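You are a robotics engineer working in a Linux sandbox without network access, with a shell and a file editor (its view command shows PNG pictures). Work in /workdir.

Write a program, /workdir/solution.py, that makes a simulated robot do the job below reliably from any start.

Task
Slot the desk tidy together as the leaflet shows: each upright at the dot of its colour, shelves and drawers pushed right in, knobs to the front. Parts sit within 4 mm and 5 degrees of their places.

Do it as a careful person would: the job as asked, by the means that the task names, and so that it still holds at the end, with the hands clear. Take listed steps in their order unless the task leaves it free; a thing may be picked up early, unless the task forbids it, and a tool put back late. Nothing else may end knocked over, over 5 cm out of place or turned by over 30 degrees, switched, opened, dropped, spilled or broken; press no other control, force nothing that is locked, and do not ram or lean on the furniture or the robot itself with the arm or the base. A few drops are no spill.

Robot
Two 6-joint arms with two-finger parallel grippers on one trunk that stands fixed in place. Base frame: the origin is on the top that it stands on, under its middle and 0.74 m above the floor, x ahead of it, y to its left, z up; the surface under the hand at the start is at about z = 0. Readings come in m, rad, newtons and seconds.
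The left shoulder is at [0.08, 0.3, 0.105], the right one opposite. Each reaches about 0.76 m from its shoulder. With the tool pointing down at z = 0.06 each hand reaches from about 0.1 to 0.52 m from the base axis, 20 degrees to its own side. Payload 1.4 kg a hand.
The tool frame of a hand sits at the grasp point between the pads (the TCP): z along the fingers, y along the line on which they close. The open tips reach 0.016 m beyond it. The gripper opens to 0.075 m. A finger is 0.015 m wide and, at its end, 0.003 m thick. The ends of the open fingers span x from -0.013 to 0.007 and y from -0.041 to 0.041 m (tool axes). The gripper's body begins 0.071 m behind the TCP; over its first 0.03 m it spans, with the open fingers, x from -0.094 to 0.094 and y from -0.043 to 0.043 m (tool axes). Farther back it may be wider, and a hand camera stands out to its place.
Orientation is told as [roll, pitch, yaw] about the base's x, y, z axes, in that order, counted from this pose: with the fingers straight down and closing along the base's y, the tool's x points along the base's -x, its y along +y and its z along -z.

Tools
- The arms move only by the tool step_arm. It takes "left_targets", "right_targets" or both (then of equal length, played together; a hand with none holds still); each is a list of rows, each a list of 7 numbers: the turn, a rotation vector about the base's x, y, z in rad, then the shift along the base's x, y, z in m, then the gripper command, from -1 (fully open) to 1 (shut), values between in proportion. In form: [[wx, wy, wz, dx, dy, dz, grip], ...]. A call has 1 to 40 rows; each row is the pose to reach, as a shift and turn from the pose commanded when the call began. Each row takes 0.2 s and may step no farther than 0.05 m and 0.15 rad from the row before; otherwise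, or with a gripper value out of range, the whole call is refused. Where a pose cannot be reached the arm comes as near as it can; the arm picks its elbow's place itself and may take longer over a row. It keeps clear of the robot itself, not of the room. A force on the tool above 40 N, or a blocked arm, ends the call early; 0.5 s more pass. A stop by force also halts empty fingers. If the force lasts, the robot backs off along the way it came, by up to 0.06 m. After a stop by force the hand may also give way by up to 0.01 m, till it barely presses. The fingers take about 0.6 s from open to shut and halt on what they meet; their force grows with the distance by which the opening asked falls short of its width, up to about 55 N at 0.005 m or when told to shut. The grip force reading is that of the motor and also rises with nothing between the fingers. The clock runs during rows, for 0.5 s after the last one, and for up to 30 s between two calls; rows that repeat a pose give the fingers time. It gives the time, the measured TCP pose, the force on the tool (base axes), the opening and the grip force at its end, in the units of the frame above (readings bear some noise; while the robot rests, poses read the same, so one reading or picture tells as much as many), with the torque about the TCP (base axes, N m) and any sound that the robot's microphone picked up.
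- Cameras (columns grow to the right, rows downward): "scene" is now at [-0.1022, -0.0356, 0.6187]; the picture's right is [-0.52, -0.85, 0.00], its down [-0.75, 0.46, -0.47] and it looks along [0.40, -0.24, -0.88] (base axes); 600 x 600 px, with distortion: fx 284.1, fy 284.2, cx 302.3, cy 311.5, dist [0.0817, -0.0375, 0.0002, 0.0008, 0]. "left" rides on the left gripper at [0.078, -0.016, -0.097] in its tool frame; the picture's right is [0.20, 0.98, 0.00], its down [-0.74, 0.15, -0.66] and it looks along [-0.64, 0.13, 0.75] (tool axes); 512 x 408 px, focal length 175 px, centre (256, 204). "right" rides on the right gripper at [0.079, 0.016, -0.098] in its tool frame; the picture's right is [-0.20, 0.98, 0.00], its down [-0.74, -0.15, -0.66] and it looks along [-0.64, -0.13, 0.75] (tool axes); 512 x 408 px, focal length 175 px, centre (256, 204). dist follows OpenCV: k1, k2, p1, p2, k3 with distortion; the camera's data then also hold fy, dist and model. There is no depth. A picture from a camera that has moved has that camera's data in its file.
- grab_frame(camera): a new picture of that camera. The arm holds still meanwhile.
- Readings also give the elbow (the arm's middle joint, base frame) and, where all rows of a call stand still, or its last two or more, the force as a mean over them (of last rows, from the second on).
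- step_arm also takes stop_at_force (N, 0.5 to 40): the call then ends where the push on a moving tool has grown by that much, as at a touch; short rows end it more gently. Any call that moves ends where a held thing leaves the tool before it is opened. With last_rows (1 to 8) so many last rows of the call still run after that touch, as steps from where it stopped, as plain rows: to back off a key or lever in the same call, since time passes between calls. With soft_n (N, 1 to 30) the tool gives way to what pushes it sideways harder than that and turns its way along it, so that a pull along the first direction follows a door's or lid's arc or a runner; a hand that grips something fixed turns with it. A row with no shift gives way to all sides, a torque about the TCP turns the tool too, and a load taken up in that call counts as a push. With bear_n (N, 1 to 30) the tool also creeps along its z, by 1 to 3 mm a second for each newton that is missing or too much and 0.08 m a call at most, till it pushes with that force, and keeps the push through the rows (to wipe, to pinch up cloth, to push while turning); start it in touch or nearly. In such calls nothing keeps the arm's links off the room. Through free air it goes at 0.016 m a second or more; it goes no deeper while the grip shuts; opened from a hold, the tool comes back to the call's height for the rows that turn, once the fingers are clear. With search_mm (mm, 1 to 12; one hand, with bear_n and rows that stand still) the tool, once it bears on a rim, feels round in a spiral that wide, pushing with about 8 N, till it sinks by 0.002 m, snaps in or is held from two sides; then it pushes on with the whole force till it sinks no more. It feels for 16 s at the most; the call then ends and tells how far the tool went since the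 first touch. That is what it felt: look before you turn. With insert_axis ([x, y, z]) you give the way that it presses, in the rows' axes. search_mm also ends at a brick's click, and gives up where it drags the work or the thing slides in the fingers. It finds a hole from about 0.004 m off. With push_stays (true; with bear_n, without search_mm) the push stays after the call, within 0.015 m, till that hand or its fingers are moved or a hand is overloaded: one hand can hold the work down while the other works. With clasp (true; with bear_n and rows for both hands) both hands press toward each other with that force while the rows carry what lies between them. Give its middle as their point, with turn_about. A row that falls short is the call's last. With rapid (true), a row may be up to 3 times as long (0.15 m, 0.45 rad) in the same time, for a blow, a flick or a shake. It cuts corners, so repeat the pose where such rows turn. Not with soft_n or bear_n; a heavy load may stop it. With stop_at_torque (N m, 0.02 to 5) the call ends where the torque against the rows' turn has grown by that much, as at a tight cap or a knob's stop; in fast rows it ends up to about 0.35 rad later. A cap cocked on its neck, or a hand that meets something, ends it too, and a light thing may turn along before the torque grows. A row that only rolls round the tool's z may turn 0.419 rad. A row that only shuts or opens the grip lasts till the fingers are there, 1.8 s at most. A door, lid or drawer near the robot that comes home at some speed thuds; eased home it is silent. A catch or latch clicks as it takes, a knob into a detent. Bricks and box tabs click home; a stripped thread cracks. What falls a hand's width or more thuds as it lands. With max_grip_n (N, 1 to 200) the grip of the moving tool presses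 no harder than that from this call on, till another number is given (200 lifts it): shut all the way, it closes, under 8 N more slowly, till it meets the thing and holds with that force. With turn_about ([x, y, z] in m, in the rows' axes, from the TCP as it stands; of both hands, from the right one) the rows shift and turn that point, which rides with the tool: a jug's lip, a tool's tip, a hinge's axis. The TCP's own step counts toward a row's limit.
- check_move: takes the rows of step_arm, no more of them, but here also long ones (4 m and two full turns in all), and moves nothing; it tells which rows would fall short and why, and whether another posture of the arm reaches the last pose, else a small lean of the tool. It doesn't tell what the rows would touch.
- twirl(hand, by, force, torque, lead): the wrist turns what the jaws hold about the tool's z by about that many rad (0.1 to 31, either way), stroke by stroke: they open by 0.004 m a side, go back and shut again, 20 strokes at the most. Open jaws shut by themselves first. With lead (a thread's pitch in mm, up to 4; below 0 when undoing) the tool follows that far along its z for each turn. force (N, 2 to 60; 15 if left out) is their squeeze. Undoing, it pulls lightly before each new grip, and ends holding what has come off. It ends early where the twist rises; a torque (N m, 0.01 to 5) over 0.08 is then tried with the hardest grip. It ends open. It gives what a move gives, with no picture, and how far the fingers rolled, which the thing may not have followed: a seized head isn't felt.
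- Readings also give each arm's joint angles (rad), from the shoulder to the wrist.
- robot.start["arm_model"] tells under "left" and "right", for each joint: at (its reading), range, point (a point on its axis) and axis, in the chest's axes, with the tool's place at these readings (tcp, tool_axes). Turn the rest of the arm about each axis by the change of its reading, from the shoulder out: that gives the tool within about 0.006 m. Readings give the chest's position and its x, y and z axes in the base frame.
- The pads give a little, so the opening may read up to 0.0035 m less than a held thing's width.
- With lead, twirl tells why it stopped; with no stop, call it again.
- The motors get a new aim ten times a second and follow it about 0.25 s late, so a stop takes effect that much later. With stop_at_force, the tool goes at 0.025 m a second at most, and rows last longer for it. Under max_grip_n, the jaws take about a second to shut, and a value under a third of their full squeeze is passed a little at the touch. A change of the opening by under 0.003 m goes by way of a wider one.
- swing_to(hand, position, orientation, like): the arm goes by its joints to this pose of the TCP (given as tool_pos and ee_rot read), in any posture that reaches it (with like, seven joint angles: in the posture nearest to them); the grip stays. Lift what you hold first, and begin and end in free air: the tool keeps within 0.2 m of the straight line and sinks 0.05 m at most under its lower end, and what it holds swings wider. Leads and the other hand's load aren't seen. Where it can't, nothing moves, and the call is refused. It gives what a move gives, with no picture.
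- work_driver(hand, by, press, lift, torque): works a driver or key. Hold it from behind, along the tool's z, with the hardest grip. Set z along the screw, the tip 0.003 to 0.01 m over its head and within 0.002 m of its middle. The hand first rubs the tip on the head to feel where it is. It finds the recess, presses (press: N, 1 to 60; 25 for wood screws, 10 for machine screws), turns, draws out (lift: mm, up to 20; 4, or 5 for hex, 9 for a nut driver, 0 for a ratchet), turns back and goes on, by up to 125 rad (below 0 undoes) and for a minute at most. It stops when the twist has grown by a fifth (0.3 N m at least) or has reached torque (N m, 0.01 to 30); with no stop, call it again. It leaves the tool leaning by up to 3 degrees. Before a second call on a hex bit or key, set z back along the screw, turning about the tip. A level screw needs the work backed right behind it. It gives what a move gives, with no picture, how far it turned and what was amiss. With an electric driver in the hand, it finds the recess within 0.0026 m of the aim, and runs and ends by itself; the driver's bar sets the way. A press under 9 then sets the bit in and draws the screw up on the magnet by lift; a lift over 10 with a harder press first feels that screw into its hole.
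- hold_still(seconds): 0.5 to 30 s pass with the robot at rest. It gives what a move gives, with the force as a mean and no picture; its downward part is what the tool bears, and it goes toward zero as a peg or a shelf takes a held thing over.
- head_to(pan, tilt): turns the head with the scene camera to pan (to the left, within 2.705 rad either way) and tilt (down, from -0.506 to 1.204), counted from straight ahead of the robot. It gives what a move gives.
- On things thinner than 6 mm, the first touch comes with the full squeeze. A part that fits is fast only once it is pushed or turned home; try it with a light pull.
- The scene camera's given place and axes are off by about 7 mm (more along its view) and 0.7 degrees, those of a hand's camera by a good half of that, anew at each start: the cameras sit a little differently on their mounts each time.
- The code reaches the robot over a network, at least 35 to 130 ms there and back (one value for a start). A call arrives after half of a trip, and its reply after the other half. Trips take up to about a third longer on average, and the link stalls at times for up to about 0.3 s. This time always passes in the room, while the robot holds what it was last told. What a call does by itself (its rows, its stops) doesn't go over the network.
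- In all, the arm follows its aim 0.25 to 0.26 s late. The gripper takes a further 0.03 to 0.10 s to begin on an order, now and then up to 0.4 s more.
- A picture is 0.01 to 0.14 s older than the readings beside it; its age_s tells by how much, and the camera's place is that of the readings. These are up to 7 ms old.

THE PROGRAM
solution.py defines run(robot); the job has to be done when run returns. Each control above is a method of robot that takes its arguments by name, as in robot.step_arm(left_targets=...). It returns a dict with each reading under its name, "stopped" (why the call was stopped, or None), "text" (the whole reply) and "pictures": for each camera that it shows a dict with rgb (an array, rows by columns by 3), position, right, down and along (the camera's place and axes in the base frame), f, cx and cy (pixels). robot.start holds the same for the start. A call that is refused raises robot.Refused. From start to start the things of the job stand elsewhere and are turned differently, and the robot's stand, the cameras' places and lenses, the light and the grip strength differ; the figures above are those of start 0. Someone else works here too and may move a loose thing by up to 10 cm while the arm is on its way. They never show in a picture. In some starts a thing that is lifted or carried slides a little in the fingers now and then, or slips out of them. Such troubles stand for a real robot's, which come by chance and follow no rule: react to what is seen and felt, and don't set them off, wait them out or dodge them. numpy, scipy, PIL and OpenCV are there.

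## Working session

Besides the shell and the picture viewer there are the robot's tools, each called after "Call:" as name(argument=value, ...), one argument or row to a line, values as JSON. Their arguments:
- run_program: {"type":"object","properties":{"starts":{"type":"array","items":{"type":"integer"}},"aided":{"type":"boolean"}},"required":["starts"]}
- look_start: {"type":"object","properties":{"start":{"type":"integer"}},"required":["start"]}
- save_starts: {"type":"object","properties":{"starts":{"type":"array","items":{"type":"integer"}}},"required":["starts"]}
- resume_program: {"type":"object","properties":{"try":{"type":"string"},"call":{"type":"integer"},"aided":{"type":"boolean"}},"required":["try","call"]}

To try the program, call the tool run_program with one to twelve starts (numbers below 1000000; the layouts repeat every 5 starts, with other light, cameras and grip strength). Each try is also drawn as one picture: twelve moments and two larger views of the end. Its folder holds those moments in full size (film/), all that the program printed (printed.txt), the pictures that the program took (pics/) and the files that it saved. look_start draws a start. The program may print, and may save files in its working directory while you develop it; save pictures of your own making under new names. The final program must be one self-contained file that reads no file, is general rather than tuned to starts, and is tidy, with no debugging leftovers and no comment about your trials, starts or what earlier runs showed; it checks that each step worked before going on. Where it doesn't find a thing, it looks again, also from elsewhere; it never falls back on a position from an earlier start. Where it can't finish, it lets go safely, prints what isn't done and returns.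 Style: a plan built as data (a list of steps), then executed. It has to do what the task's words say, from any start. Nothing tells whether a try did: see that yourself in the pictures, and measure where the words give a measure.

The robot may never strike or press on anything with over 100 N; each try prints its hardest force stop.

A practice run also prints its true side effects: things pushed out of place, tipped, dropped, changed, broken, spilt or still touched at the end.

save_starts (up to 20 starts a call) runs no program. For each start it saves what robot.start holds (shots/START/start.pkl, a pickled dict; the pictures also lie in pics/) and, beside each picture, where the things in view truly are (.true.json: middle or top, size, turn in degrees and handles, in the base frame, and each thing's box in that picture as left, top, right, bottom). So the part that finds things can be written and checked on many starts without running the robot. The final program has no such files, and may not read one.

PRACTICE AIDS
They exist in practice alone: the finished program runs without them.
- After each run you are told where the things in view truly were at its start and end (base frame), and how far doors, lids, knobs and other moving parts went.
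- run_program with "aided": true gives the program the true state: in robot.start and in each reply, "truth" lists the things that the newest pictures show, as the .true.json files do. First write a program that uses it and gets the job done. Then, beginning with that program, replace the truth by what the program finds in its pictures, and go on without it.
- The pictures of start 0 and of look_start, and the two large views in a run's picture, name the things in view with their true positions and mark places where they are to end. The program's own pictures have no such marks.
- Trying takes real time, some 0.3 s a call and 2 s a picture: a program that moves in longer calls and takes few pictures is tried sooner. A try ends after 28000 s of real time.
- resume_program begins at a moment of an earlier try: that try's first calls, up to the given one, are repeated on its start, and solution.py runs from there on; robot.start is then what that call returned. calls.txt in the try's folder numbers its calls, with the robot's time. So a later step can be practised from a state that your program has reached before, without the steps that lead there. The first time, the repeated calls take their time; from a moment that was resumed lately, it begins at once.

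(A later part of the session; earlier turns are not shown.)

```bash
cd /workdir; cat src/k_choose.py
```

```text
# ---------------------------------------------------------------- choosing hands, grips and places

AMPLE, ENOUGH, SCANT = 0.02, 0.0, -0.04
FARTHEST = 0.45


@dataclass(eq=False)
class Hold:
    """A hand and its grip on a part, and how deep the part can be held in its slot.

    Once the part is taken, origin is the carrier and seat that it came from. first_seat is its pose in the hand
    as it was taken, and last_seat that after it last slid.
    """

    arm: Arm
    part: Thing
    kind: Kind
    grip: Grip
    depth: float = 0
    origin: tuple = None
    first_seat: np.ndarray = None
    last_seat: np.ndarray = None

    @property
    def is_firm(self):
        return abs(self.arm.opening / MM - self.grip.thickness + 0.7) < min(2.5, self.grip.thickness / 2)

    @property
    def tool(self):
        """The tool's pose for taking the part from where it stands."""
        return self.part.pose @ self.grip.pose


def built_before(bench, step):
    """What stands in the base when a step comes up, in the base's frame."""
    earlier = [(bench.things[done.parts[0]].shape.hull, done.home) for done in FITTINGS[:FITTINGS.index(step)]]
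    return [(bench.base.shape.hull, np.eye(4)), *earlier]


@cache
def held_depths(bench, step):
    """For each grip: how far the part can go in before the fingers, opened a little, would meet the tidy."""
    kind, depths = step.kind, np.r_[0:step.kind.depth:2, step.kind.depth]
    found = []
    for grip in kind.grips:
        skin = apply(grip.pose, gripper_skin(grip.thickness + 8))
        gaps = gaps_to(built_before(bench, step), np.array([apply(step.seat(depth), skin) for depth in depths])).min(0)
        found.append(np.r_[-1, depths][np.argmin(np.r_[gaps, 0] > 2.5 * MM)])
    return found


def standing_poses(pose, kind):
    """The part's poses that the hand has to reach exactly to take it up or put it down."""
    return np.stack([pose, at(z=kind.lift / 2) @ pose], axis=-3)


def fitting_poses(step, depth):
    """The part's seats that the hand has to reach, for each corner that may lead: tilted before the mouth, and in."""
    return np.array([[step.seat(-step.kind.run_up, corner), step.seat(0), step.seat(depth)]
                     for corner in step.kind.corners[:2]])


def rooms_at(bench, grips, poses):
    """The least room that each hand has with each grip over the last axis of some poses of a part."""
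    return np.array([[hand_room(arm, poses @ grip.pose).min(-1) for grip in grips] for arm in bench.arms])


def is_clear(bench, hold, poses, margin, but=()):
    """Whether the open hand stays off everything else at some poses of the part."""
    sweep = Sweep(hold.arm, bench.obstacles([hold.part, hold.arm, *but]), hold.grip.opening * MM)
    return sweep.gaps(hold.arm.link.joints(poses @ hold.grip.pose)).min() > margin


def takings(bench, part, kind, grips, but=()):
    """The room that each hand has with each grip to take a part from where it stands; -1 where it cannot."""
    poses, margin = standing_poses(part.pose, kind), -1.5 * MM if part.carrier is Ground else MM
    rooms = rooms_at(bench, grips, poses)
    for (a, g), room in np.ndenumerate(rooms):
        hold = Hold(bench.arms[a], part, kind, grips[g])
        if room <= SCANT or part.carrier is hold.arm or not is_clear(bench, hold, poses, margin, but):
            rooms[a, g] = -1
        elif part.root.carrier is not None:
            rooms[a, g] = min(room, hand_room(hold.arm, over(hold, 35)) + 0.03)
    return rooms


def fittings(bench, step, bases):
    """The room that each hand has with each grip to fit a part, for some poses of the base."""
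    return np.hstack([rooms_at(bench, [grip], bases[:, None, None] @ fitting_poses(step, depth)).max(-1)
                      - (depth < step.kind.least_hold)
                      for grip, depth in zip(step.kind.grips, held_depths(bench, step))])


def merit(grips, taking, putting):
    """How good each hand and grip is (first two axes): its least room, counted less for later grips."""
    rank = np.arange(len(grips))[:, None] / len(grips)
    room = np.minimum(np.minimum(taking[..., None], putting) + 0.02, [[grip.worth] for grip in grips])
    return np.minimum(room, room * (1 - 0.3 * rank))


def best_hold(bench, step, parts, least, anywhere=False):
    """The best way to take one of some parts from where it stands (or from anywhere) into its place."""
    kind, options = step.kind, []
    fitting = fittings(bench, step, bench.base.pose[None])
    for part in parts:
        taking = np.ones(fitting.shape[:2]) if anywhere else takings(bench, part, kind, kind.grips)
        options += [(score, Hold(bench.arms[a], part, kind, kind.grips[g], held_depths(bench, step)[g]))
                    for (a, g, _), score in np.ndenumerate(merit(kind.grips, taking, fitting)) if score > least]
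    for (hold,) in best_first(options):
        poses = bench.base.pose @ fitting_poses(step, hold.depth)[:, :2]
        roomiest = poses[hand_room(hold.arm, poses @ hold.grip.pose).min(1).argmax()]
        if is_clear(bench, hold, roomiest, 4 * MM, bench.arms):
            debug("hold", step.title, hold.part.name, hold.arm.hand, [g is hold.grip for g in kind.grips].index(True), hold.depth)
            return hold
    return None


def table_poses(bench, shape, xs, headings):
    """Poses for a shape on what surely is table: between the arms' stands, or between things that stand on it."""
    ys = np.concatenate([(-0.38, 0.38), *(thing.corners[:, 1] for thing in bench.standing())])
    rows = grid(xs, np.arange(ys.min(), ys.max(), xs[1] - xs[0]), headings * DEG)
    poses = frames(about(2, rows[:, 2]), rows * (1, 1, 0))
    reach = apply_each(poses, shape.hull.corners)[..., 1]
    return poses[(reach.min(1) > ys.min()) & (reach.max(1) < ys.max())]


def gaps_round(bench, poses, points, but):
    """How far some points of a thing would stay from all else and from the table's back, for each of some poses."""
    placed = apply_each(poses, points)
    return np.minimum(gaps_to(bench.obstacles(but), placed).min(0), FARTHEST + 0.01 - placed[..., 0].max(1))


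WORKING_AREA = Hull(np.r_[grid((-111, 111), (-58, 58), (0, 20)), grid((-105, 105), [-150], (25, 60))] * MM)


def table_places(bench, part):
    """Free poses on the table for a part, clear of the room that is needed round the base."""
    poses = table_poses(bench, part.shape, np.arange(0.15, 0.42, 0.02), np.arange(-135, -44, 22.5))
    poses = poses[gaps_round(bench, poses, part.shape.hull.dots(0.02), [part]) > 0.025]
    poses = poses[WORKING_AREA.distance(apply(inverse(bench.base.pose), poses[:, :3, 3])) > 0.07]
    return poses @ shift(z=-part.shape.bounds[0, 2])


def stopovers(bench, part, kind):
    """Free places, as (carrier, seat), where a part can be put down and taken up anew."""
    if kind is SHELF:
        places = [(bench.things["shelf rest"], at(x, 0, 14)) for x in (-88, 0, 88)]
        places += [(bench.things[name], at(x, y, 20)) for name, y in (("long holder", -33), ("short holder", -28))
                   for x in (-45, 0, 45)]
        points = part.shape.hull.dots(0.01)
        return [(carrier, seat) for carrier, seat in places
                if gaps_round(bench, (carrier.pose @ seat)[None], points, [part, carrier])[0] > 0.015]
    return [(None, pose) for pose in table_places(bench, part)] if kind is DRAWER else []


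def best_stopover(bench, step, parts, spare_grips, least):
    """A hold on one of some parts, and the putting down after which it can be taken to its place."""
    kind, options = step.kind, []
    fitting = fittings(bench, step, bench.base.pose[None])
    for part in parts:
        places = stopovers(bench, part, kind)
        if not places:
            continue
        grips = [*kind.grips, *spare_grips]
        poses = np.array([seat if carrier is None else carrier.pose @ seat for carrier, seat in places])
        there = rooms_at(bench, grips, standing_poses(poses, kind))
        onward = np.minimum(there[:, :len(kind.grips)] - 0.02, fitting + 0.02).max((0, 1))
        score = merit(grips, takings(bench, part, kind, grips), np.minimum(there, onward) - 0.02)
        score = np.minimum(score, score * (1 - 0.5 * norm(poses[:, :3, 3] - part.pose[:3, 3])))
        options += [(score[a, g, p], Hold(bench.arms[a], part, kind, grips[g]), places[p], poses[p])
                    for a, g, p in np.argwhere(score > least)]
    for hold, place, pose in best_first(options)[:60]:
        with supposing(bench):
            hold.part.put(*place)
            if (is_clear(bench, hold, standing_poses(pose, kind), MM, place[:1])
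                    and best_hold(bench, step, [hold.part], least)):
                debug("stopover", hold.part.name, hold.arm.hand, tw(pose))
                return hold, partial(set_down, bench, *place)
    return None


def meeting_poses(bench, part):
    """Free poses for a part in the air between the arms, none of them far from upright."""
    rotations = Rotation.random(8000, random_state=0).as_matrix()
    rotations = rotations[rotations[:, 2, 2] > 0.6]
    middles = np.random.default_rng(0).uniform((0.22, -0.2, 0.12), (0.42, 0.2, 0.32), (len(rotations), 3))
    poses = frames(rotations, middles) @ shift(*-part.shape.middle)
    return poses[gaps_round(bench, poses, part.shape.hull.dots(0.03), [part, *bench.arms]) > 0.035]


def hands_apart(first, second):
    """How far from each other two hands stay, with two grips on a part, while one of them comes or goes."""
    ways = [inverse(first.pose) @ at(*np.multiply(second.way_out, back)) @ second.pose for back in (0, 20, 40)]
    skins = apply_each(np.array(ways), gripper_skin(second.opening))
    return gaps_to([(hull, np.eye(4)) for hull in gripper_hulls(first.thickness + 10)], skins).min()


def best_handover(bench, step, part, grips, least):
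    """A hold on a part, and the holding out after which the other hand can take it on.

    The other hand had best take it straight to its place; it may also pass it back once, or put it down.
    """
    kind, poses, options = step.kind, meeting_poses(bench, part), []
    may_relay = part.carrier not in bench.arms
    onward = np.minimum(rooms_at(bench, kind.grips, standing_poses(poses, kind)),
                        fittings(bench, step, bench.base.pose[None]))
    for (a, g), taking in np.ndenumerate(takings(bench, part, kind, grips)):
        if taking > least:
            hold, gaps = Hold(bench.arms[a], part, kind, grips[g]), [hands_apart(grips[g], grip) for grip in kind.grips]
            giving = np.minimum(hand_room(hold.arm, poses @ hold.grip.pose), 0.4)
            passing = np.minimum(onward[1 - a], 10 * np.c_[gaps] - 0.04).max(0).clip(min=0 if may_relay else -1)
            scores = np.minimum(np.minimum(giving, passing), min(taking + 0.06, hold.grip.worth))
            scores += 0.1 * (giving + min(taking, hold.grip.worth) - np.abs(poses[:, 1, 3]))
            options += [(scores[p], hold, poses[p]) for p in np.argsort(-scores)[:4] if giving[p] > AMPLE]
    for hold, pose in best_first(options)[:24]:
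        with supposing(bench):
            hold.arm.joints, hold.arm.opening = hold.arm.solve(pose @ hold.grip.pose), hold.grip.thickness * MM
            part.put(hold.arm, inverse(hold.grip.pose))
            if is_clear(bench, hold, pose[None], 0.025) and best_move(bench, step, AMPLE, may_relay):
                debug("handover", part.name, hold.arm.hand, tw(pose), "grip", tw(hold.grip.pose), hold.grip.thickness)
                return hold, partial(hold_out, bench, pose)
    return None


def best_detour(bench, step, part, least):
    """A hold on a part that stands or lies awkwardly, and what to do with it so that it can be taken anew."""
    kind, grips = step.kind, pinches(step.kind, part.shape)
    grips = [grip for grip, rooms in zip(grips, takings(bench, part, kind, grips).T) if rooms.max() > SCANT]
    return (best_stopover(bench, step, [part], grips, ENOUGH)
            or best_handover(bench, step, part, [*kind.grips, *kind.spare_grips, *grips], least))


def best_move(bench, step, least, with_detours):
    """The next move for a step: a hold, and what to do with it first or None if the part can go straight in."""
    parts = bench.loose(step.parts)
    parts = [part for part in parts if part.carrier in bench.arms] or parts
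    if hold := best_hold(bench, step, parts, least):
        return hold, None
    detours = (best_detour(bench, step, part, least) for part in parts if with_detours)
    return best_stopover(bench, step, parts, step.kind.spare_grips, least) or next(filter(None, detours), None)


@contextmanager
def supposing(bench):
    """Lets things and arms be moved in thought only."""
    before = [(thing, dict(vars(thing))) for thing in (*bench.things.values(), *bench.arms)]
    try:
        yield
    finally:
        for thing, state in before:
            vars(thing).update(state)


def fingertip_pushes(bench, step, part, depth, least):
    """Hands and tool poses (in the part's frame) with which the shut fingertips can push it from a depth to home."""
    kind, way, options = step.kind, step.kind.end[:3, 2], []
    seats = np.array([step.seat(depth - 12), step.seat((depth + kind.depth) / 2), step.seat(kind.depth + 1)])
    for facing, lean, roll in product(range(0, 360, 30), range(0, 61, 10), (0, 45, -45, 90, -90)):
        tool = grip_pose(kind.push_at - 5 * Z * kind.slides_level, facing, lean) @ spin(z=roll * DEG) @ at(z=-16)
        tip = apply(tool, grid((-6, 6), (-3, 3), [16]) * MM)
        tool = shift(*way * (np.dot(kind.push_at, way) * MM - (tip @ way).max())) @ tool
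        for arm in bench.arms:
            room = hand_room(arm, bench.base.pose @ seats @ tool).min()
            if room > least + 0.04:
                options.append((min(room, 0.2) + 0.15 * tool[:3, 2] @ way - 0.0004 * abs(roll), arm, tool))
    shank = gripper_skin(0)[gripper_skin(0)[:, 2] < 0]
    for arm, tool in best_first(options):
        joints = arm.link.joints(bench.base.pose @ seats @ tool)
        if (part.shape.hull.distance(apply(tool, shank)).min() > -MM
                and Sweep(arm, bench.obstacles([part]), 0).gaps(joints).min() > 2 * MM):
            debug("push", arm.hand, tool[:3, 2], tool[:3, 0])
            yield arm, tool


def rehearse(bench, pose, least):
    """Whether all parts could be fitted with the base at a pose, the hands having some least room."""
    with supposing(bench):
        bench.base.put(None, pose)
        for step in FITTINGS:
            hold, interlude = best_move(bench, step, least, least < ENOUGH) or (None, None)
            if interlude:
                hold = best_hold(bench, step, [hold.part], least, anywhere=True)
            if hold is None:
                debug("rehearsal fails", step.title, tw(pose))
                return False
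            hold.part.put(bench.base, step.home)
            if hold.depth < step.kind.depth and not any(fingertip_pushes(bench, step, hold.part, hold.depth, least)):
                debug("rehearsal fails to push", step.title, tw(pose))
                return False
    return True


def step_scores(bench, poses):
    """For each step and each of some poses of the base: roughly how much room the hands would have."""
    scores, gone = [], [bench.base]
    for step in FITTINGS:
        kind, fitting, parts = step.kind, fittings(bench, step, poses), bench.loose(step.parts)
        taking = np.array([takings(bench, part, kind, [*kind.grips, *kind.spare_grips], gone) for part in parts])
        score = merit(kind.grips, taking[..., :len(kind.grips)].max(0), fitting).max((0, 1))
        if kind.spare_grips:
            share = np.where(taking.max(2).min(0) > 0, 0.6, 0.35)
            score = np.maximum(score, (share[:, None] * fitting.max(1).clip(max=0.3)).max(0) - 0.02)
        scores.append(np.maximum(score, 0.2 * fitting.max((0, 1)).clip(max=0.3) - 0.1 - (fitting.max((0, 1)) < AMPLE)))
        gone += parts
    return np.array(scores)


def base_poses(bench, points, margin):
    """Poses on the table at which some points of the base stay free, and how far these are from other things."""
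    poses = table_poses(bench, bench.base.shape, np.arange(0.22, 0.4, 0.015), np.arange(-172.5, 1, 7.5))
    poses = poses[gaps_round(bench, poses, points[::12], [bench.base]) > margin]
    gaps = gaps_round(bench, poses, points, [bench.base])
    return poses[gaps > margin], gaps[gaps > margin]


def carries(bench, poses):
    """For each of some poses: the best hold for carrying the base there, and how good that is."""
    putting = rooms_at(bench, BASE.grips, standing_poses(poses, BASE))
    merits = merit(BASE.grips, takings(bench, bench.base, BASE, BASE.grips), putting).reshape(-1, len(poses))
    holds = [Hold(arm, bench.base, BASE, grip) for arm in bench.arms for grip in BASE.grips]
    return [holds[index] for index in merits.argmax(0)], merits.max(0)


def best_base_pose(bench):
    """A free pose for the base at which the hands have most room for all steps."""
    poses, gaps = base_poses(bench, WORKING_AREA.dots(0.02), 0.01)
    scores = step_scores(bench, poses)
    total = scores.min(0) + 0.3 * scores.mean(0) + np.minimum(gaps, 0.03) - 0.03 * (carries(bench, poses)[1] < 0.03)
    total -= 0.15 * np.array([apart(bench.base.pose, pose) for pose in poses])
    best = []
    while len(best) < 14 and total.max(initial=-1) > -0.15:
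        best.append(total.argmax())
        distances = np.array([apart(poses[best[-1]], pose) for pose in poses])
        total -= np.where(distances < 0.03, 9, 0.03 * (distances < 0.1))
    for least, index in product((AMPLE, ENOUGH, SCANT / 2), best):
        debug("base pose", tw(poses[index]), round(gaps[index], 3), scores[:, index])
        if rehearse(bench, poses[index], least):
            return poses[index]
    raise Trouble("there is no place for the base at which the hands reach all parts")


def best_carry(bench, goal):
    """A hold on the base and the pose to carry it to: a goal, or else a free one on the way there."""
    poses = np.r_[goal[None], base_poses(bench, bench.base.shape.hull.dots(0.02), 0.02)[0]]
    holds, merits = carries(bench, poses)
    index = np.argmin([apart(pose, goal) for pose in poses] + (merits < 0.03) + 9 * (merits < 0))
    debug("carry", holds[index].arm.hand, round(merits[index], 2), tw(poses[index]))
    if merits[index] < 0:
        raise Trouble("no hand can carry the base")
    return holds[index], poses[index]
```

```bash
cd /workdir; cat src/l_handle.py src/n_run.py
```

```text
# ---------------------------------------------------------------- taking up and putting down

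def drawn_back(hold, tool, clearance):
    """A tool pose at the part, drawn back until the fingertips are some mm clear of it."""
    way_out = hold.part.pose[:3, :3] @ hold.grip.way_out
    depth = min(np.max((hold.part.corners - tool[:3, 3]) @ way_out), 45 * MM)
    return hold.arm.link.eased(shift(*way_out * max(depth + (16 + clearance) * MM, 0)) @ tool)


def over(hold, clearance):
    return drawn_back(hold, hold.tool, clearance)


def check_grip(hold):
    if not hold.is_firm:
        debug("grip", hold.arm.opening)
        raise Trouble(f"the {hold.part.name} is not between the fingers")


def refit_held(bench, hold, view):
    """Learns from a picture whether a part has slid down or swung round in the fingers; tells if it was found."""
    arm, part, fits = hold.arm, hold.part, []
    near_finger = [0, 1, 2] if arm.hand == "left" else [3, 4, 5]
    view.blind = view.covered(apply(arm.pose, gripper_lumps(arm.opening)[near_finger + [6, 7]]), 1)
    others = [thing.body for thing in bench.known() if thing is not part]
    taken, closing = arm.pose @ hold.first_seat, arm.pose[:3, 1]
    up = taken[:3, :3] @ hold.grip.way_out
    pads = frame(np.c_[cross(closing, up), closing, up], apply(arm.pose, 8 * MM * Z))
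    for start, shifts, turns, reach in ((arm.pose @ hold.last_seat, (0.7, 0.4, 0.8), (0.5, 0.5, 0.5), 4),
                                        (at(*-3 * up) @ taken, (2, 0.4, 5), (0.5, 3, 0.5), 24),
                                        (at(*-5 * up) @ taken, (3, 0.5, 9), (0.7, 10, 0.7), 44)):
        fit = Fit(view, [(part.shape, start)], freedom(pads, shifts, turns), others, reach, HeldOutline)
        fits.append((fit.quality - 0.045 * len(fits), fit.motion @ start))
        debug("  held", part.name, round(fit.quality, 2), fit.count, tw(inverse(pads) @ fits[-1][1] @ inverse(taken) @ pads))
        keep("held", view, [(part.shape, start)], others, fit)
        if len(fits) > 1 and max(quality for quality, _ in fits) > 0.62:
            break
    quality, pose = max(fits, key=itemgetter(0))
    if quality > 0.35:
        part.seat = inverse(arm.pose) @ pose
        if quality > fits[0][0]:
            hold.last_seat = part.seat
    return quality > 0.35


def close_in(bench, hold):
    """Brings the open fingers round a part; tells False if that has been moved or the hand cannot get there."""
    arm, part, root, expected = hold.arm, hold.part, hold.part.root, hold.part.pose
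    arm.set_fingers(hold.grip.opening * MM)
    bench.reach(arm, over(hold, 35))
    if not bench.sight(arm, root):
        arm.shun(arm.link.joints(hold.tool))
        if root.carrier is None:
            bench.inspect(root)
        elif root.carrier is Ground:
            seek(bench, root)
        return False
    if apart(expected, part.pose) > 0.025:
        return False
    arm.glide(over(hold, 8))
    view = bench.sight(arm, root)
    if not view or apart(expected, part.pose) > 0.03:
        return False
    if part is not root and not bench.refit(view, part, SEATED, 0.35):
        seek(bench, part)
        return False
    if arm.settle(over(hold, 6), tolerance=1.3 * MM) < 5 * MM:
        arm.glide(hold.tool, 0.005)
        if apart(arm.pose, hold.tool) < 10 * MM:
            return True
        arm.glide(over(hold, 8))
    arm.shun(arm.link.joints(hold.tool))
    return False


def pick(bench, hold):
    """Takes a part up, or out of the other hand; tells False if the hold has to be chosen anew."""
    arm, part, root = hold.arm, hold.part, hold.part.root
    try:
        if not close_in(bench, hold):
            return False
    except Trouble:
        arm.shun(arm.link.joints(hold.tool))
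        raise
    arm.set_fingers(0)
    astray = pose_twist(inverse(arm.pose) @ hold.tool)
    debug("gripped", part.name, tw(twist_pose(astray)), arm.opening)
    hold.origin = bench.hold.origin if bench.hold else (part.carrier, part.seat)
    hold.first_seat = hold.last_seat = twist_pose(astray * (1, 0, 1, 0, 1, 0)) @ inverse(hold.grip.pose)
    if bench.hold and not hold.is_firm:
        arm.set_fingers(hold.grip.opening * MM)
        arm.glide(over(hold, 20))
        return False
    if bench.hold:
        release(bench, arm, hold.first_seat)
    part.put(arm, hold.first_seat)
    bench.hold = hold
    check_grip(hold)
    lifted = at(z=hold.kind.lift) @ arm.pose
    arm.glide(between(arm.pose, lifted, 0.6), 0.004)
    arm.settle(arm.link.eased(lifted, 0), tolerance=4 * MM)
    bench.doubt.widen(root, (1, 1, 0.3))
    check_grip(hold)
    if not refit_held(bench, hold, arm.look()):
        raise Trouble(f"the {part.name} does not show in the hand")
    return True


def release(bench, carrier, seat):
    """Opens the fingers round the held part, which now sits in a carrier or on the table, and lifts them clear."""
    hold, bench.hold = bench.hold, None
    arm, part = hold.arm, hold.part
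    arm.relax()
    if carrier is None:
        bench.stand(part, seat, 4)
    else:
        part.put(carrier, seat)
    arm.set_fingers(min(hold.grip.thickness + 10, hold.grip.opening) * MM)
    arm.glide(drawn_back(hold, arm.pose, 10), 0.006)


def set_down(bench, carrier, seat):
    """Puts the held part down in a carrier or on the table, feeling round a little if it stays up."""
    hold = bench.hold
    arm, part = hold.arm, hold.part

    def tool(x=0, y=0, z=0):
        return at(x, y, z) @ (seat if carrier is None else carrier.pose @ seat) @ inverse(part.seat)

    bench.reach(arm, tool(z=hold.kind.lift))
    check_grip(hold)
    view = arm.look()
    if isinstance(carrier, Thing):
        bench.find(arm, view, carrier)
    refit_held(bench, hold, view)
    for x, y in ((0, 0), (1, 1), (-1, -1), (1, -1), (-1, 1)):
        arm.settle(arm.link.eased(tool(x, y, hold.kind.lift - 5)), tolerance=2 * MM)
        arm.glide(tool(x, y, -4), 0.003)
        if (arm.pose - tool())[2, 3] < 9 * MM:
            break
    release(bench, carrier, seat)
    bench.sight(arm, part.root)


def hold_out(bench, pose):
    """Takes the held part to a pose in the air."""
    hold = bench.hold
    bench.reach(hold.arm, pose @ inverse(hold.part.seat))
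    check_grip(hold)
    refit_held(bench, hold, hold.arm.look())


def put_away(bench):
    """Puts the held part back where it came from, or else on the table."""
    hold = bench.hold
    places = table_places(bench, hold.part)
    rooms = hand_room(hold.arm, places @ inverse(hold.part.seat))
    for carrier, seat in [hold.origin] + [(None, pose) for pose in places[np.argsort(-rooms)[:30:10]]]:
        pose = seat if carrier is None else carrier.pose @ seat
        if bench.hold and hold.is_firm and is_clear(bench, hold, pose[None], -4 * MM):
            with suppress(Trouble):
                set_down(bench, carrier, seat)


def place_base(bench, step):
    """Carries the base to where the hands have room for all steps."""
    for _ in range(4):
        goal = best_base_pose(bench)
        hold, pose = best_carry(bench, goal)
        if pick(bench, hold):
            set_down(bench, None, pose)
            if apart(pose, goal) < 0.02 and rehearse(bench, bench.base.pose, SCANT / 2):
                return
    raise Trouble("the base cannot be brought within reach")


def fetch(bench, step):
    """Takes up a part for a step, by way of another place or hand if it cannot go straight to the tidy."""
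    for _ in range(10):
        move = best_move(bench, step, ENOUGH, False) or best_move(bench, step, SCANT, True)
        if move is None:
            raise Trouble(f"no hand can bring the {step.parts[0]} to its place")
        hold, interlude = move
        if pick(bench, hold):
            if interlude is None:
                return
            interlude()
    raise Trouble(f"the {step.parts[0]} cannot be taken up")


# ---------------------------------------------------------------- the plan

def fitting(title, parts, kind, home):
    return Step(title, fit_part, parts, kind, home)


FITTINGS = [
    fitting("stand the back board in the base", ("back board",), BOARD, at(y=BOARD_Y)),
    *[fitting(f"stand the {colour} upright at its dot", (colour + " upright",), UPRIGHT, at(x))
      for colour, x in SLOT_X.items()],
    fitting("slot the panda rail over the uprights", ("panda rail",), RAIL, at(0, RAIL_Y, 120)),
    fitting("slide the lemon panel down the middle", ("lemon panel",), PANEL, at(0, PANEL_Y, 20)),
    fitting("push in the left shelf", SHELVES, SHELF, at(-66.5, -3, SHELF_LEVELS[0] + 0.3)),
    fitting("push in the lower right shelf", SHELVES, SHELF, at(66.5, -3, SHELF_LEVELS[0] + 0.3)),
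    fitting("push in the upper right shelf", SHELVES, SHELF, at(66.5, -3, SHELF_LEVELS[1] + 0.3)),
    fitting("push in the pink drawer", ("pink drawer",), DRAWER, at(-66.5, -3, 20)),
    fitting("push in the mint drawer", ("mint drawer",), DRAWER, at(66.5, -3, 20)),
    fitting("push in the purple drawer", ("purple drawer",), DRAWER, at(66.5, -3, SHELF_LEVELS[0] + 6.1)),
]

PLAN = [
    Step("find the parts", survey),
    Step("set the base down within reach", place_base),
    *FITTINGS,
    Step("check the shelves and drawers", check_slides),
    Step("press the back board upright", right_board, kind=BOARD_TOP, home=at(y=BOARD_Y)),
]


# ---------------------------------------------------------------- carrying it out

def recover(bench, step):
    """After trouble: gets hands and things into a state from which a step can begin anew."""
    hold = bench.hold
    if hold and hold.is_firm and (hold.kind in (SHELF, DRAWER) or not hold.depth):
        put_away(bench)
    with suppress(Trouble):
        if bench.hold and not hold.is_firm:
            spot = hold.part.middle
            release(bench, *hold.origin)
            seek(bench, hold.part, spot)
        elif hold is None and step.action is place_base:
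            for thing in bench.carried(Ground):
                seek(bench, thing)
            for root in bench.standing():
                bench.inspect(root)
        elif hold is None and step not in bench.fitted:
            for part in bench.loose(step.parts):
                seek(bench, part)
    bench.stand_back()
    if step is FITTINGS[0] and bench.hold is None and not bench.fitted:
        place_base(bench, step)


def attempt(bench, step):
    for tries_left in (3, 2, 1, 0):
        try:
            return step.action(bench, step)
        except Trouble as trouble:
            if not tries_left:
                raise
            print(f"Trying again to {step.title}: {trouble}.")
            debug("TROUBLE", trouble)
            recover(bench, step)


def let_go(bench):
    """Puts away what a hand still holds, and takes both hands clear."""
    if bench.hold:
        put_away(bench)
    if bench.hold and not bench.hold.is_firm:
        with suppress(Trouble):
            release(bench, *bench.hold.origin)
    for arm in bench.arms:
        with suppress(Trouble):
            bench.park(arm)


def run(robot):
    bench = Bench(robot)
    for number, step in enumerate(PLAN):
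        try:
            debug("STEP", number, step.title, checkpoint(bench, number))
            attempt(bench, step)
        except Trouble as trouble:
            let_go(bench)
            print(f"Stopped: {trouble}. Not done:", "; ".join(step.title for step in PLAN[number:]))
            return
    print("The desk tidy is together.")
```

```bash
cd /workdir; cat src/m_tuck.py
```

```text
# ---------------------------------------------------------------- fitting a part

class Tuck:
    """Works the held part into its slot, tilted so that one corner goes in first and finds the walls.

    The state tells where that corner is from its place at the mouth (u across, v along, w inward; mm), how the
    part is turned about it (degrees), and how it pushes (N). u and v count toward the walls at that corner.
    """

    def __init__(self, bench, step, corner, offset):
        self.bench, self.hold, self.step, self.kind = bench, bench.hold, step, step.kind
        self.signs = np.array([*corner, 1])
        self.turn_signs = np.array([corner[1], -corner[0], -corner[0] * corner[1]]) * DEG
        self.corner = at(*np.multiply(self.kind.half, corner))
        self.state = dict(u=-self.kind.inset[0], v=offset * corner[1] - self.kind.inset[1], w=-self.kind.run_up,
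                          skew=self.kind.tilt[1], tilt=self.kind.tilt[0], yaw=0, push_u=0, push_v=0, push_w=0)

    @property
    def mouth(self):
        return self.bench.base.pose @ self.step.mouth @ self.corner

    @property
    def measured(self):
        twist = pose_twist(inverse(self.mouth) @ self.hold.part.pose @ self.kind.end @ self.corner)
        return np.r_[twist[:3] * self.signs / MM, twist[3:] / self.turn_signs]

    @property
    def depth(self):
        return self.step.depth_of(inverse(self.bench.base.pose) @ self.hold.part.pose)

    def is_astray(self, slack=0):
        """Whether the leading corner is so far aside that it cannot be in the slot."""
        u, v, w = self.measured[:3]
        return abs(u) > 4.5 + slack or (abs(v) > 6.5 + slack and w > 9)

    def tool(self, values):
        pose = twist_pose(np.r_[values[:3] * self.signs * MM, values[3:6] * self.turn_signs])
        return self.mouth @ pose @ inverse(self.hold.part.seat @ self.kind.end @ self.corner)

    def values(self, **changes):
        return np.array(list({**self.state, **changes}.values()), float)

    def look(self, play):
        """Finds the base and the held part in a new picture; tells whether the base showed."""
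        view = self.bench.sight(self.hold.arm, self.bench.base, play)
        check_grip(self.hold)
        if view:
            refit_held(self.bench, self.hold, view)
        return bool(view)

    def approach(self):
        """Brings the part near its slot, following the base if that has been moved."""
        for _ in range(3):
            expected = self.bench.base.pose
            near = self.values(v=self.state["v"] + self.kind.stand_off, w=self.state["w"] - 12)
            self.bench.reach(self.hold.arm, self.tool(near))
            if not self.look(1):
                break
            if apart(expected, self.bench.base.pose) < 0.03:
                return
        raise Trouble("the base is not under the hand")

    def hover(self):
        arm, lead = self.hold.arm, self.hold.part.seat @ self.kind.end @ self.corner
        for back in (4, 0):
            pose = arm.link.eased(self.tool(self.values(w=self.state["w"] - back)), -0.03)
            arm.settle(pose, lead[:3, 3], (1 + back / 2) * MM)
            if not self.look(1):
                raise Trouble("the base does not show under the hand")
        arm.settle(self.tool(self.values()), lead[:3, 3])
        peek(self, "hover", 1)

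    def anchor(self, axes):
        """Takes the corner's place along some axes to be where it is."""
        self.state.update({axis: value for axis, value in zip("uvw", self.measured) if axis in axes})

    def go(self, rows, at_corner=True, wiggle=(0, 0, 0, 0, 0, 0), **changes):
        """Goes to a changed state in some rows, pushing at the corner or at the middle of the end."""
        path = np.linspace(self.values(), self.values(**changes), rows + 1)
        path[:, :6] += np.sin(np.outer(np.linspace(0, 2 * np.pi, rows + 1), (1, 2, 1, 1, 2, 1))) * wiggle
        self.state.update(changes)
        point = self.hold.part.seat @ self.kind.end @ (self.corner if at_corner else np.eye(4))
        self.hold.arm.press([self.tool(values) for values in path], point[:3, 3],
                            (path[:, 6:] * self.signs) @ self.mouth[:3, :3].T)

    def lifting(self, push_u, push_v):
        """By how many newtons a sideways push at the corner takes it off the mouth, the joints being soft."""
        arm, point = self.hold.arm, (self.hold.part.seat @ self.kind.end @ self.corner)[:3, 3]
        levers = (self.mouth[:3, :3] * self.signs).T @ arm.link.levers(arm.joints, point)
        giving = levers / STIFFNESS @ levers[2]
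        return max(-giving[:2] @ (push_u, push_v) / giving[2], 0)

    def straddle(self):
        """Shakes a notched part down over what it has to straddle; tells whether it went."""
        self.go(2, w=-self.kind.straddle - 2)
        for _ in range(2):
            self.go(12, wiggle=(0, 2, 0, 0, 0, 0), w=self.state["w"] + 4)
            peek(self, "shake")
        self.go(4, w=-2)
        peek(self, "gate")
        return self.measured[2] > -5.5

    def catch(self):
        """Slides the leading corner over the mouth until it meets the slot's side; tells whether it sank in."""
        kind = self.kind
        if kind.backing:
            self.go(4, v=self.state["v"] - kind.backing)
        if kind.straddle and not self.straddle():
            return False
        self.go(2 + int(-self.state["w"] / 2), w=kind.touch[0])
        peek(self, "touch")
        self.go(2, push_w=kind.touch[1])
        for _ in range(2):
            if (short := kind.touch[0] - self.measured[2]) > 3:
                self.go(3, w=self.state["w"] + short - 1.5)
                peek(self, "lower")
        self.go(8, u=0.5, v=0 if kind.weigh else self.state["v"], push_u=1.5, push_v=kind.weigh,
                push_w=kind.touch[1] + self.lifting(1.5, kind.weigh) * (kind.touch[1] > 0))
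        peek(self, "slide")
        if self.is_astray(4.5 if kind.straddle else 2):
            return False
        self.anchor("uvw" if kind.weigh else "uw")
        self.go(6, tilt=1.5, w=self.state["w"] + 4, push_u=0.5, push_v=kind.weigh / 2, push_w=kind.force)
        peek(self, "untilt")
        for _ in range(2):
            if self.measured[2] < 6:
                self.anchor("w")
                self.go(8, wiggle=(0, not kind.tilt[1], 0, 0, 0.5, kind.wiggle), w=self.state["w"] + 4)
                peek(self, "sink")
        return self.measured[2] > 2.5

    def sweep(self):
        """Takes the far corner off the rim and lets the leading one slide to the slot's end."""
        self.anchor("uvw")
        self.go(3, w=max(self.state["w"] - 2.5, 3), skew=self.kind.tilt[1], push_u=0.3, push_w=0)
        peek(self, "lift")
        self.go(8, wiggle=(0, 0, 0, 0, 0, self.kind.wiggle / 2), v=max(self.state["v"], 0) + 1, push_v=1.0)
        peek(self, "sweep")

    def work_in(self):
        """Pushes the part on as deep as it is to be held, rocking it where it sticks."""
        kind, goal, stalls = self.kind, self.hold.depth, 0
        while stalls < 3:
            before = self.depth
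            self.anchor("uvw")
            w = min(self.state["w"] + max(3.5, 0.3 * self.state["w"]), goal + 2)
            skew = kind.tilt[1] * np.interp(w, (4.5, 8, 14), (1, 0.55, 0))
            rock = np.array((0, 0.5 * (skew == 0), 0, 0.3, 0.4, kind.wiggle)) * (0.7 + 0.5 * stalls)
            self.go(8, False, rock, w=w, skew=skew, tilt=0, push_u=0, push_v=0.8 * (skew > 0),
                    push_w=kind.force * (1 + 0.5 * stalls))
            peek(self, "work in")
            if self.depth > goal - 1 or self.is_astray(1.5):
                return
            stalls = stalls + 1 if self.depth < before + 1 else 0

    def enter(self):
        """Tells whether the part went in, and shows in its slot deep enough to be let go."""
        if not self.catch():
            return False
        for _ in range(2):
            if self.kind.tilt[1] and not self.kind.weigh and self.depth < 10:
                self.sweep()
            self.work_in()
            self.look(3)
            peek(self, "check", 0)
            if self.is_astray() or self.measured[2] < 2.5:
                break
            if self.depth > self.kind.least_hold - 3.5:
                return True
        return False

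    def back_out(self):
        arm, way = self.hold.arm, max(self.measured[2], 0) + self.kind.run_up + 4
        arm.relax()
        arm.glide(arm.link.eased(shift(*self.mouth[:3, 2] * -way * MM) @ arm.pose, -0.03), 0.003)
        self.bench.doubt.widen(self.bench.base, (2, 2, 0.7))


def tuck_in(bench, step):
    """Brings the held part to its slot and in, trying other corners as needed, and lets it go."""
    kind, hold = step.kind, bench.hold
    seats = np.array([step.seat(-kind.run_up - 4, corner) for corner in kind.corners])
    rooms = hand_room(hold.arm, bench.base.pose @ seats @ inverse(hold.part.seat))
    corners = [corner for corner, room in zip(kind.corners, rooms) if room > -0.02]
    tucks = [Tuck(bench, step, *choice) for choice in zip(cycle(corners or kind.corners), kind.offsets)]
    tucks[0].approach()
    for tuck in tucks:
        debug("== tuck", hold.part.name, tucks.index(tuck), tuck.signs)
        try:
            tuck.hover()
            if tuck.enter():
                break
        except Trouble:
            debug("tuck trouble", sys.exc_info()[1])
            check_grip(hold)
        tuck.back_out()
    else:
        hold.arm.shun(hold.arm.link.joints(bench.base.pose @ step.seat(0) @ hold.grip.pose))
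        raise Trouble(f"the {hold.part.name} does not go in")
    bench.fitted[step] = hold.part
    release(bench, bench.base, step.seat(min(tuck.depth, kind.depth)))


def depth_in_picture(bench, view, step):
    """The share that is found of those edges of a fitted part that tell its depth, and the depth that suits best."""
    kind, part, base, found = step.kind, bench.fitted[step], bench.base.pose, [(0.0, 0.0)]
    others = [thing.body for thing in bench.known() if thing is not part]
    onward = shift(*(inverse(view.pose) @ base @ step.mouth)[:3, 2] * MM)
    for start in np.arange(kind.depth, kind.least_hold - 14, -5):
        pose = base @ step.seat(start)
        twists = freedom(pose @ kind.end, (0.5, 0.5, 2), (0.8, 0.8, 0.4))
        fit = Fit(view, [(part.shape, pose)], twists, others, 4, ShadedOutline)
        if fit.count:
            telling = fit.outline.weight * np.minimum(np.abs(fit.outline.travel(onward)) / 0.35, 1)
            depth = step.depth_of(inverse(base) @ fit.motion @ pose)
            likelihood = np.interp(abs(depth - step.depth_of(part.seat)), (3, 5, 10, 16), (0.04, 0, 0, -0.1))
            found.append((fit.match @ telling / (telling.sum() + 2) + likelihood, depth))
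    keep("depth", view, [(part.shape, base @ step.home)], others)
    debug("seen", part.name, "believed", round(step.depth_of(part.seat) - kind.depth, 1), [(round(q, 2), round(d - kind.depth, 1)) for q, d in sorted(found)[:-5:-1]])
    return max(found)


def measure_depth(bench, step, first_view):
    """Looks from the front how deep a fitted part sits, from several places if need be."""
    kind, part = step.kind, bench.fitted[step]
    front = bench.viewpoints(apply(part.pose, np.multiply(kind.push_at, MM)), 0, heading(bench.base.pose) + np.pi / 2,
                             15 if kind.slides_level else 40)
    for arm, pose in islice(cycle(islice(front, 3)), first_view, first_view + 3):
        bench.reach(arm, pose)
        view = bench.sight(arm, bench.base)
        quality, depth = depth_in_picture(bench, view, step) if view else (0, 0)
        if quality > 0.33:
            part.seat = step.seat(min(depth, kind.depth))
            return depth
    raise Trouble(f"the {part.name} does not show in the tidy")


def push_on(bench, step, goal, force):
    """Pushes a fitted part toward a depth in short stretches, with shaking fingertips; gives the depth they reach."""
    kind, part, base = step.kind, bench.fitted[step], bench.base
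    start = step.depth_of(part.seat)
    arm, tool = next(fingertip_pushes(bench, step, part, start, SCANT), (None, None))
    if arm is None:
        raise Trouble(f"the fingers cannot get at the {part.name}")
    tips = inverse(kind.end) @ tool @ at(z=16)

    def reached():
        return (apply(inverse(base.pose @ step.mouth) @ arm.pose, 16 * MM * Z) - tips[:3, 3])[2] / MM

    arm.set_fingers(0)
    bench.reach(arm, base.pose @ step.seat(start - 12) @ tool)
    bench.sight(arm, base)
    arm.settle(base.pose @ step.seat(start - 5) @ tool, tolerance=1.3 * MM)
    mouth, phase, stalls = base.pose @ step.mouth, np.linspace(0, 2 * np.pi, 9), 0
    while stalls < 2 and (depth := reached()) < goal + 0.5:
        shake = (0.6 + stalls) * np.c_[np.sin(2 * phase), np.sin(phase)]
        places = np.c_[shake, np.linspace(depth, min(depth + 9, goal), 9)]
        arm.press([mouth @ at(*place) @ tips @ at(z=-16) for place in places], 16 * MM * Z, [mouth[:3, 2] * force] * 9)
        stalls = stalls + 1 if reached() < depth + 2 else 0
        peek_push(bench, arm, step, reached())
    part.seat = step.seat(np.clip(reached(), start, kind.depth))
    bench.doubt.widen(base, (2, 2, 0.7))
    bench.sight(arm, base, 3)
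    depth = reached()
    debug("pushed", part.name, round(start - kind.depth, 1), round(depth - kind.depth, 1), arm.force)
    arm.relax()
    arm.glide(arm.link.eased(base.pose @ step.seat(depth - 20) @ tool), 0.005)
    return depth


def push_home(bench, step):
    """Makes sure that a fitted part is right in, pushing harder as needed.

    Each time that the fingertips get all the way, a picture that shows the part a little short counts for less.
    """
    kind, slack = step.kind, 1.8
    for turn_number, (beyond, force) in enumerate(((-0.5, 0.3), (1, 0.6), (2, 1), (3, 1.5), (4, 2))):
        if measure_depth(bench, step, turn_number) > kind.depth - slack:
            return
        if push_on(bench, step, kind.depth + beyond, force * kind.force) > kind.depth - 1.5:
            slack += 5
    raise Trouble(f"the {bench.fitted[step].name} does not go right in")


def fit_part(bench, step):
    bench.glance()
    if step not in bench.fitted:
        if bench.hold is None or not bench.hold.depth:
            fetch(bench, step)
        tuck_in(bench, step)
    push_home(bench, step)
    bench.stand_back()


def check_slides(bench, step):
    """Sees that no shelf or drawer has crept out again."""
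    for done in FITTINGS:
        if done.kind.slides_level:
            push_home(bench, done)


def right_board(bench, step):
    """Presses the back board's top to the uprights: it leans once the top shelf has been pushed against it."""
    kind, top_shelf = step.kind, [done for done in FITTINGS if done.kind is SHELF][-1]
    board = bench.fitted[step] = bench.things["back board"]
    for turn_number in range(3):
        board.seat = step.seat(kind.depth - 4)
        push_on(bench, step, kind.depth + turn_number, kind.force / 2)
        board.seat = step.home
        if measure_depth(bench, top_shelf, turn_number) < SHELF.depth + 2.7:
            return bench.stand_back()
    raise Trouble("the back board stays leaning")
```

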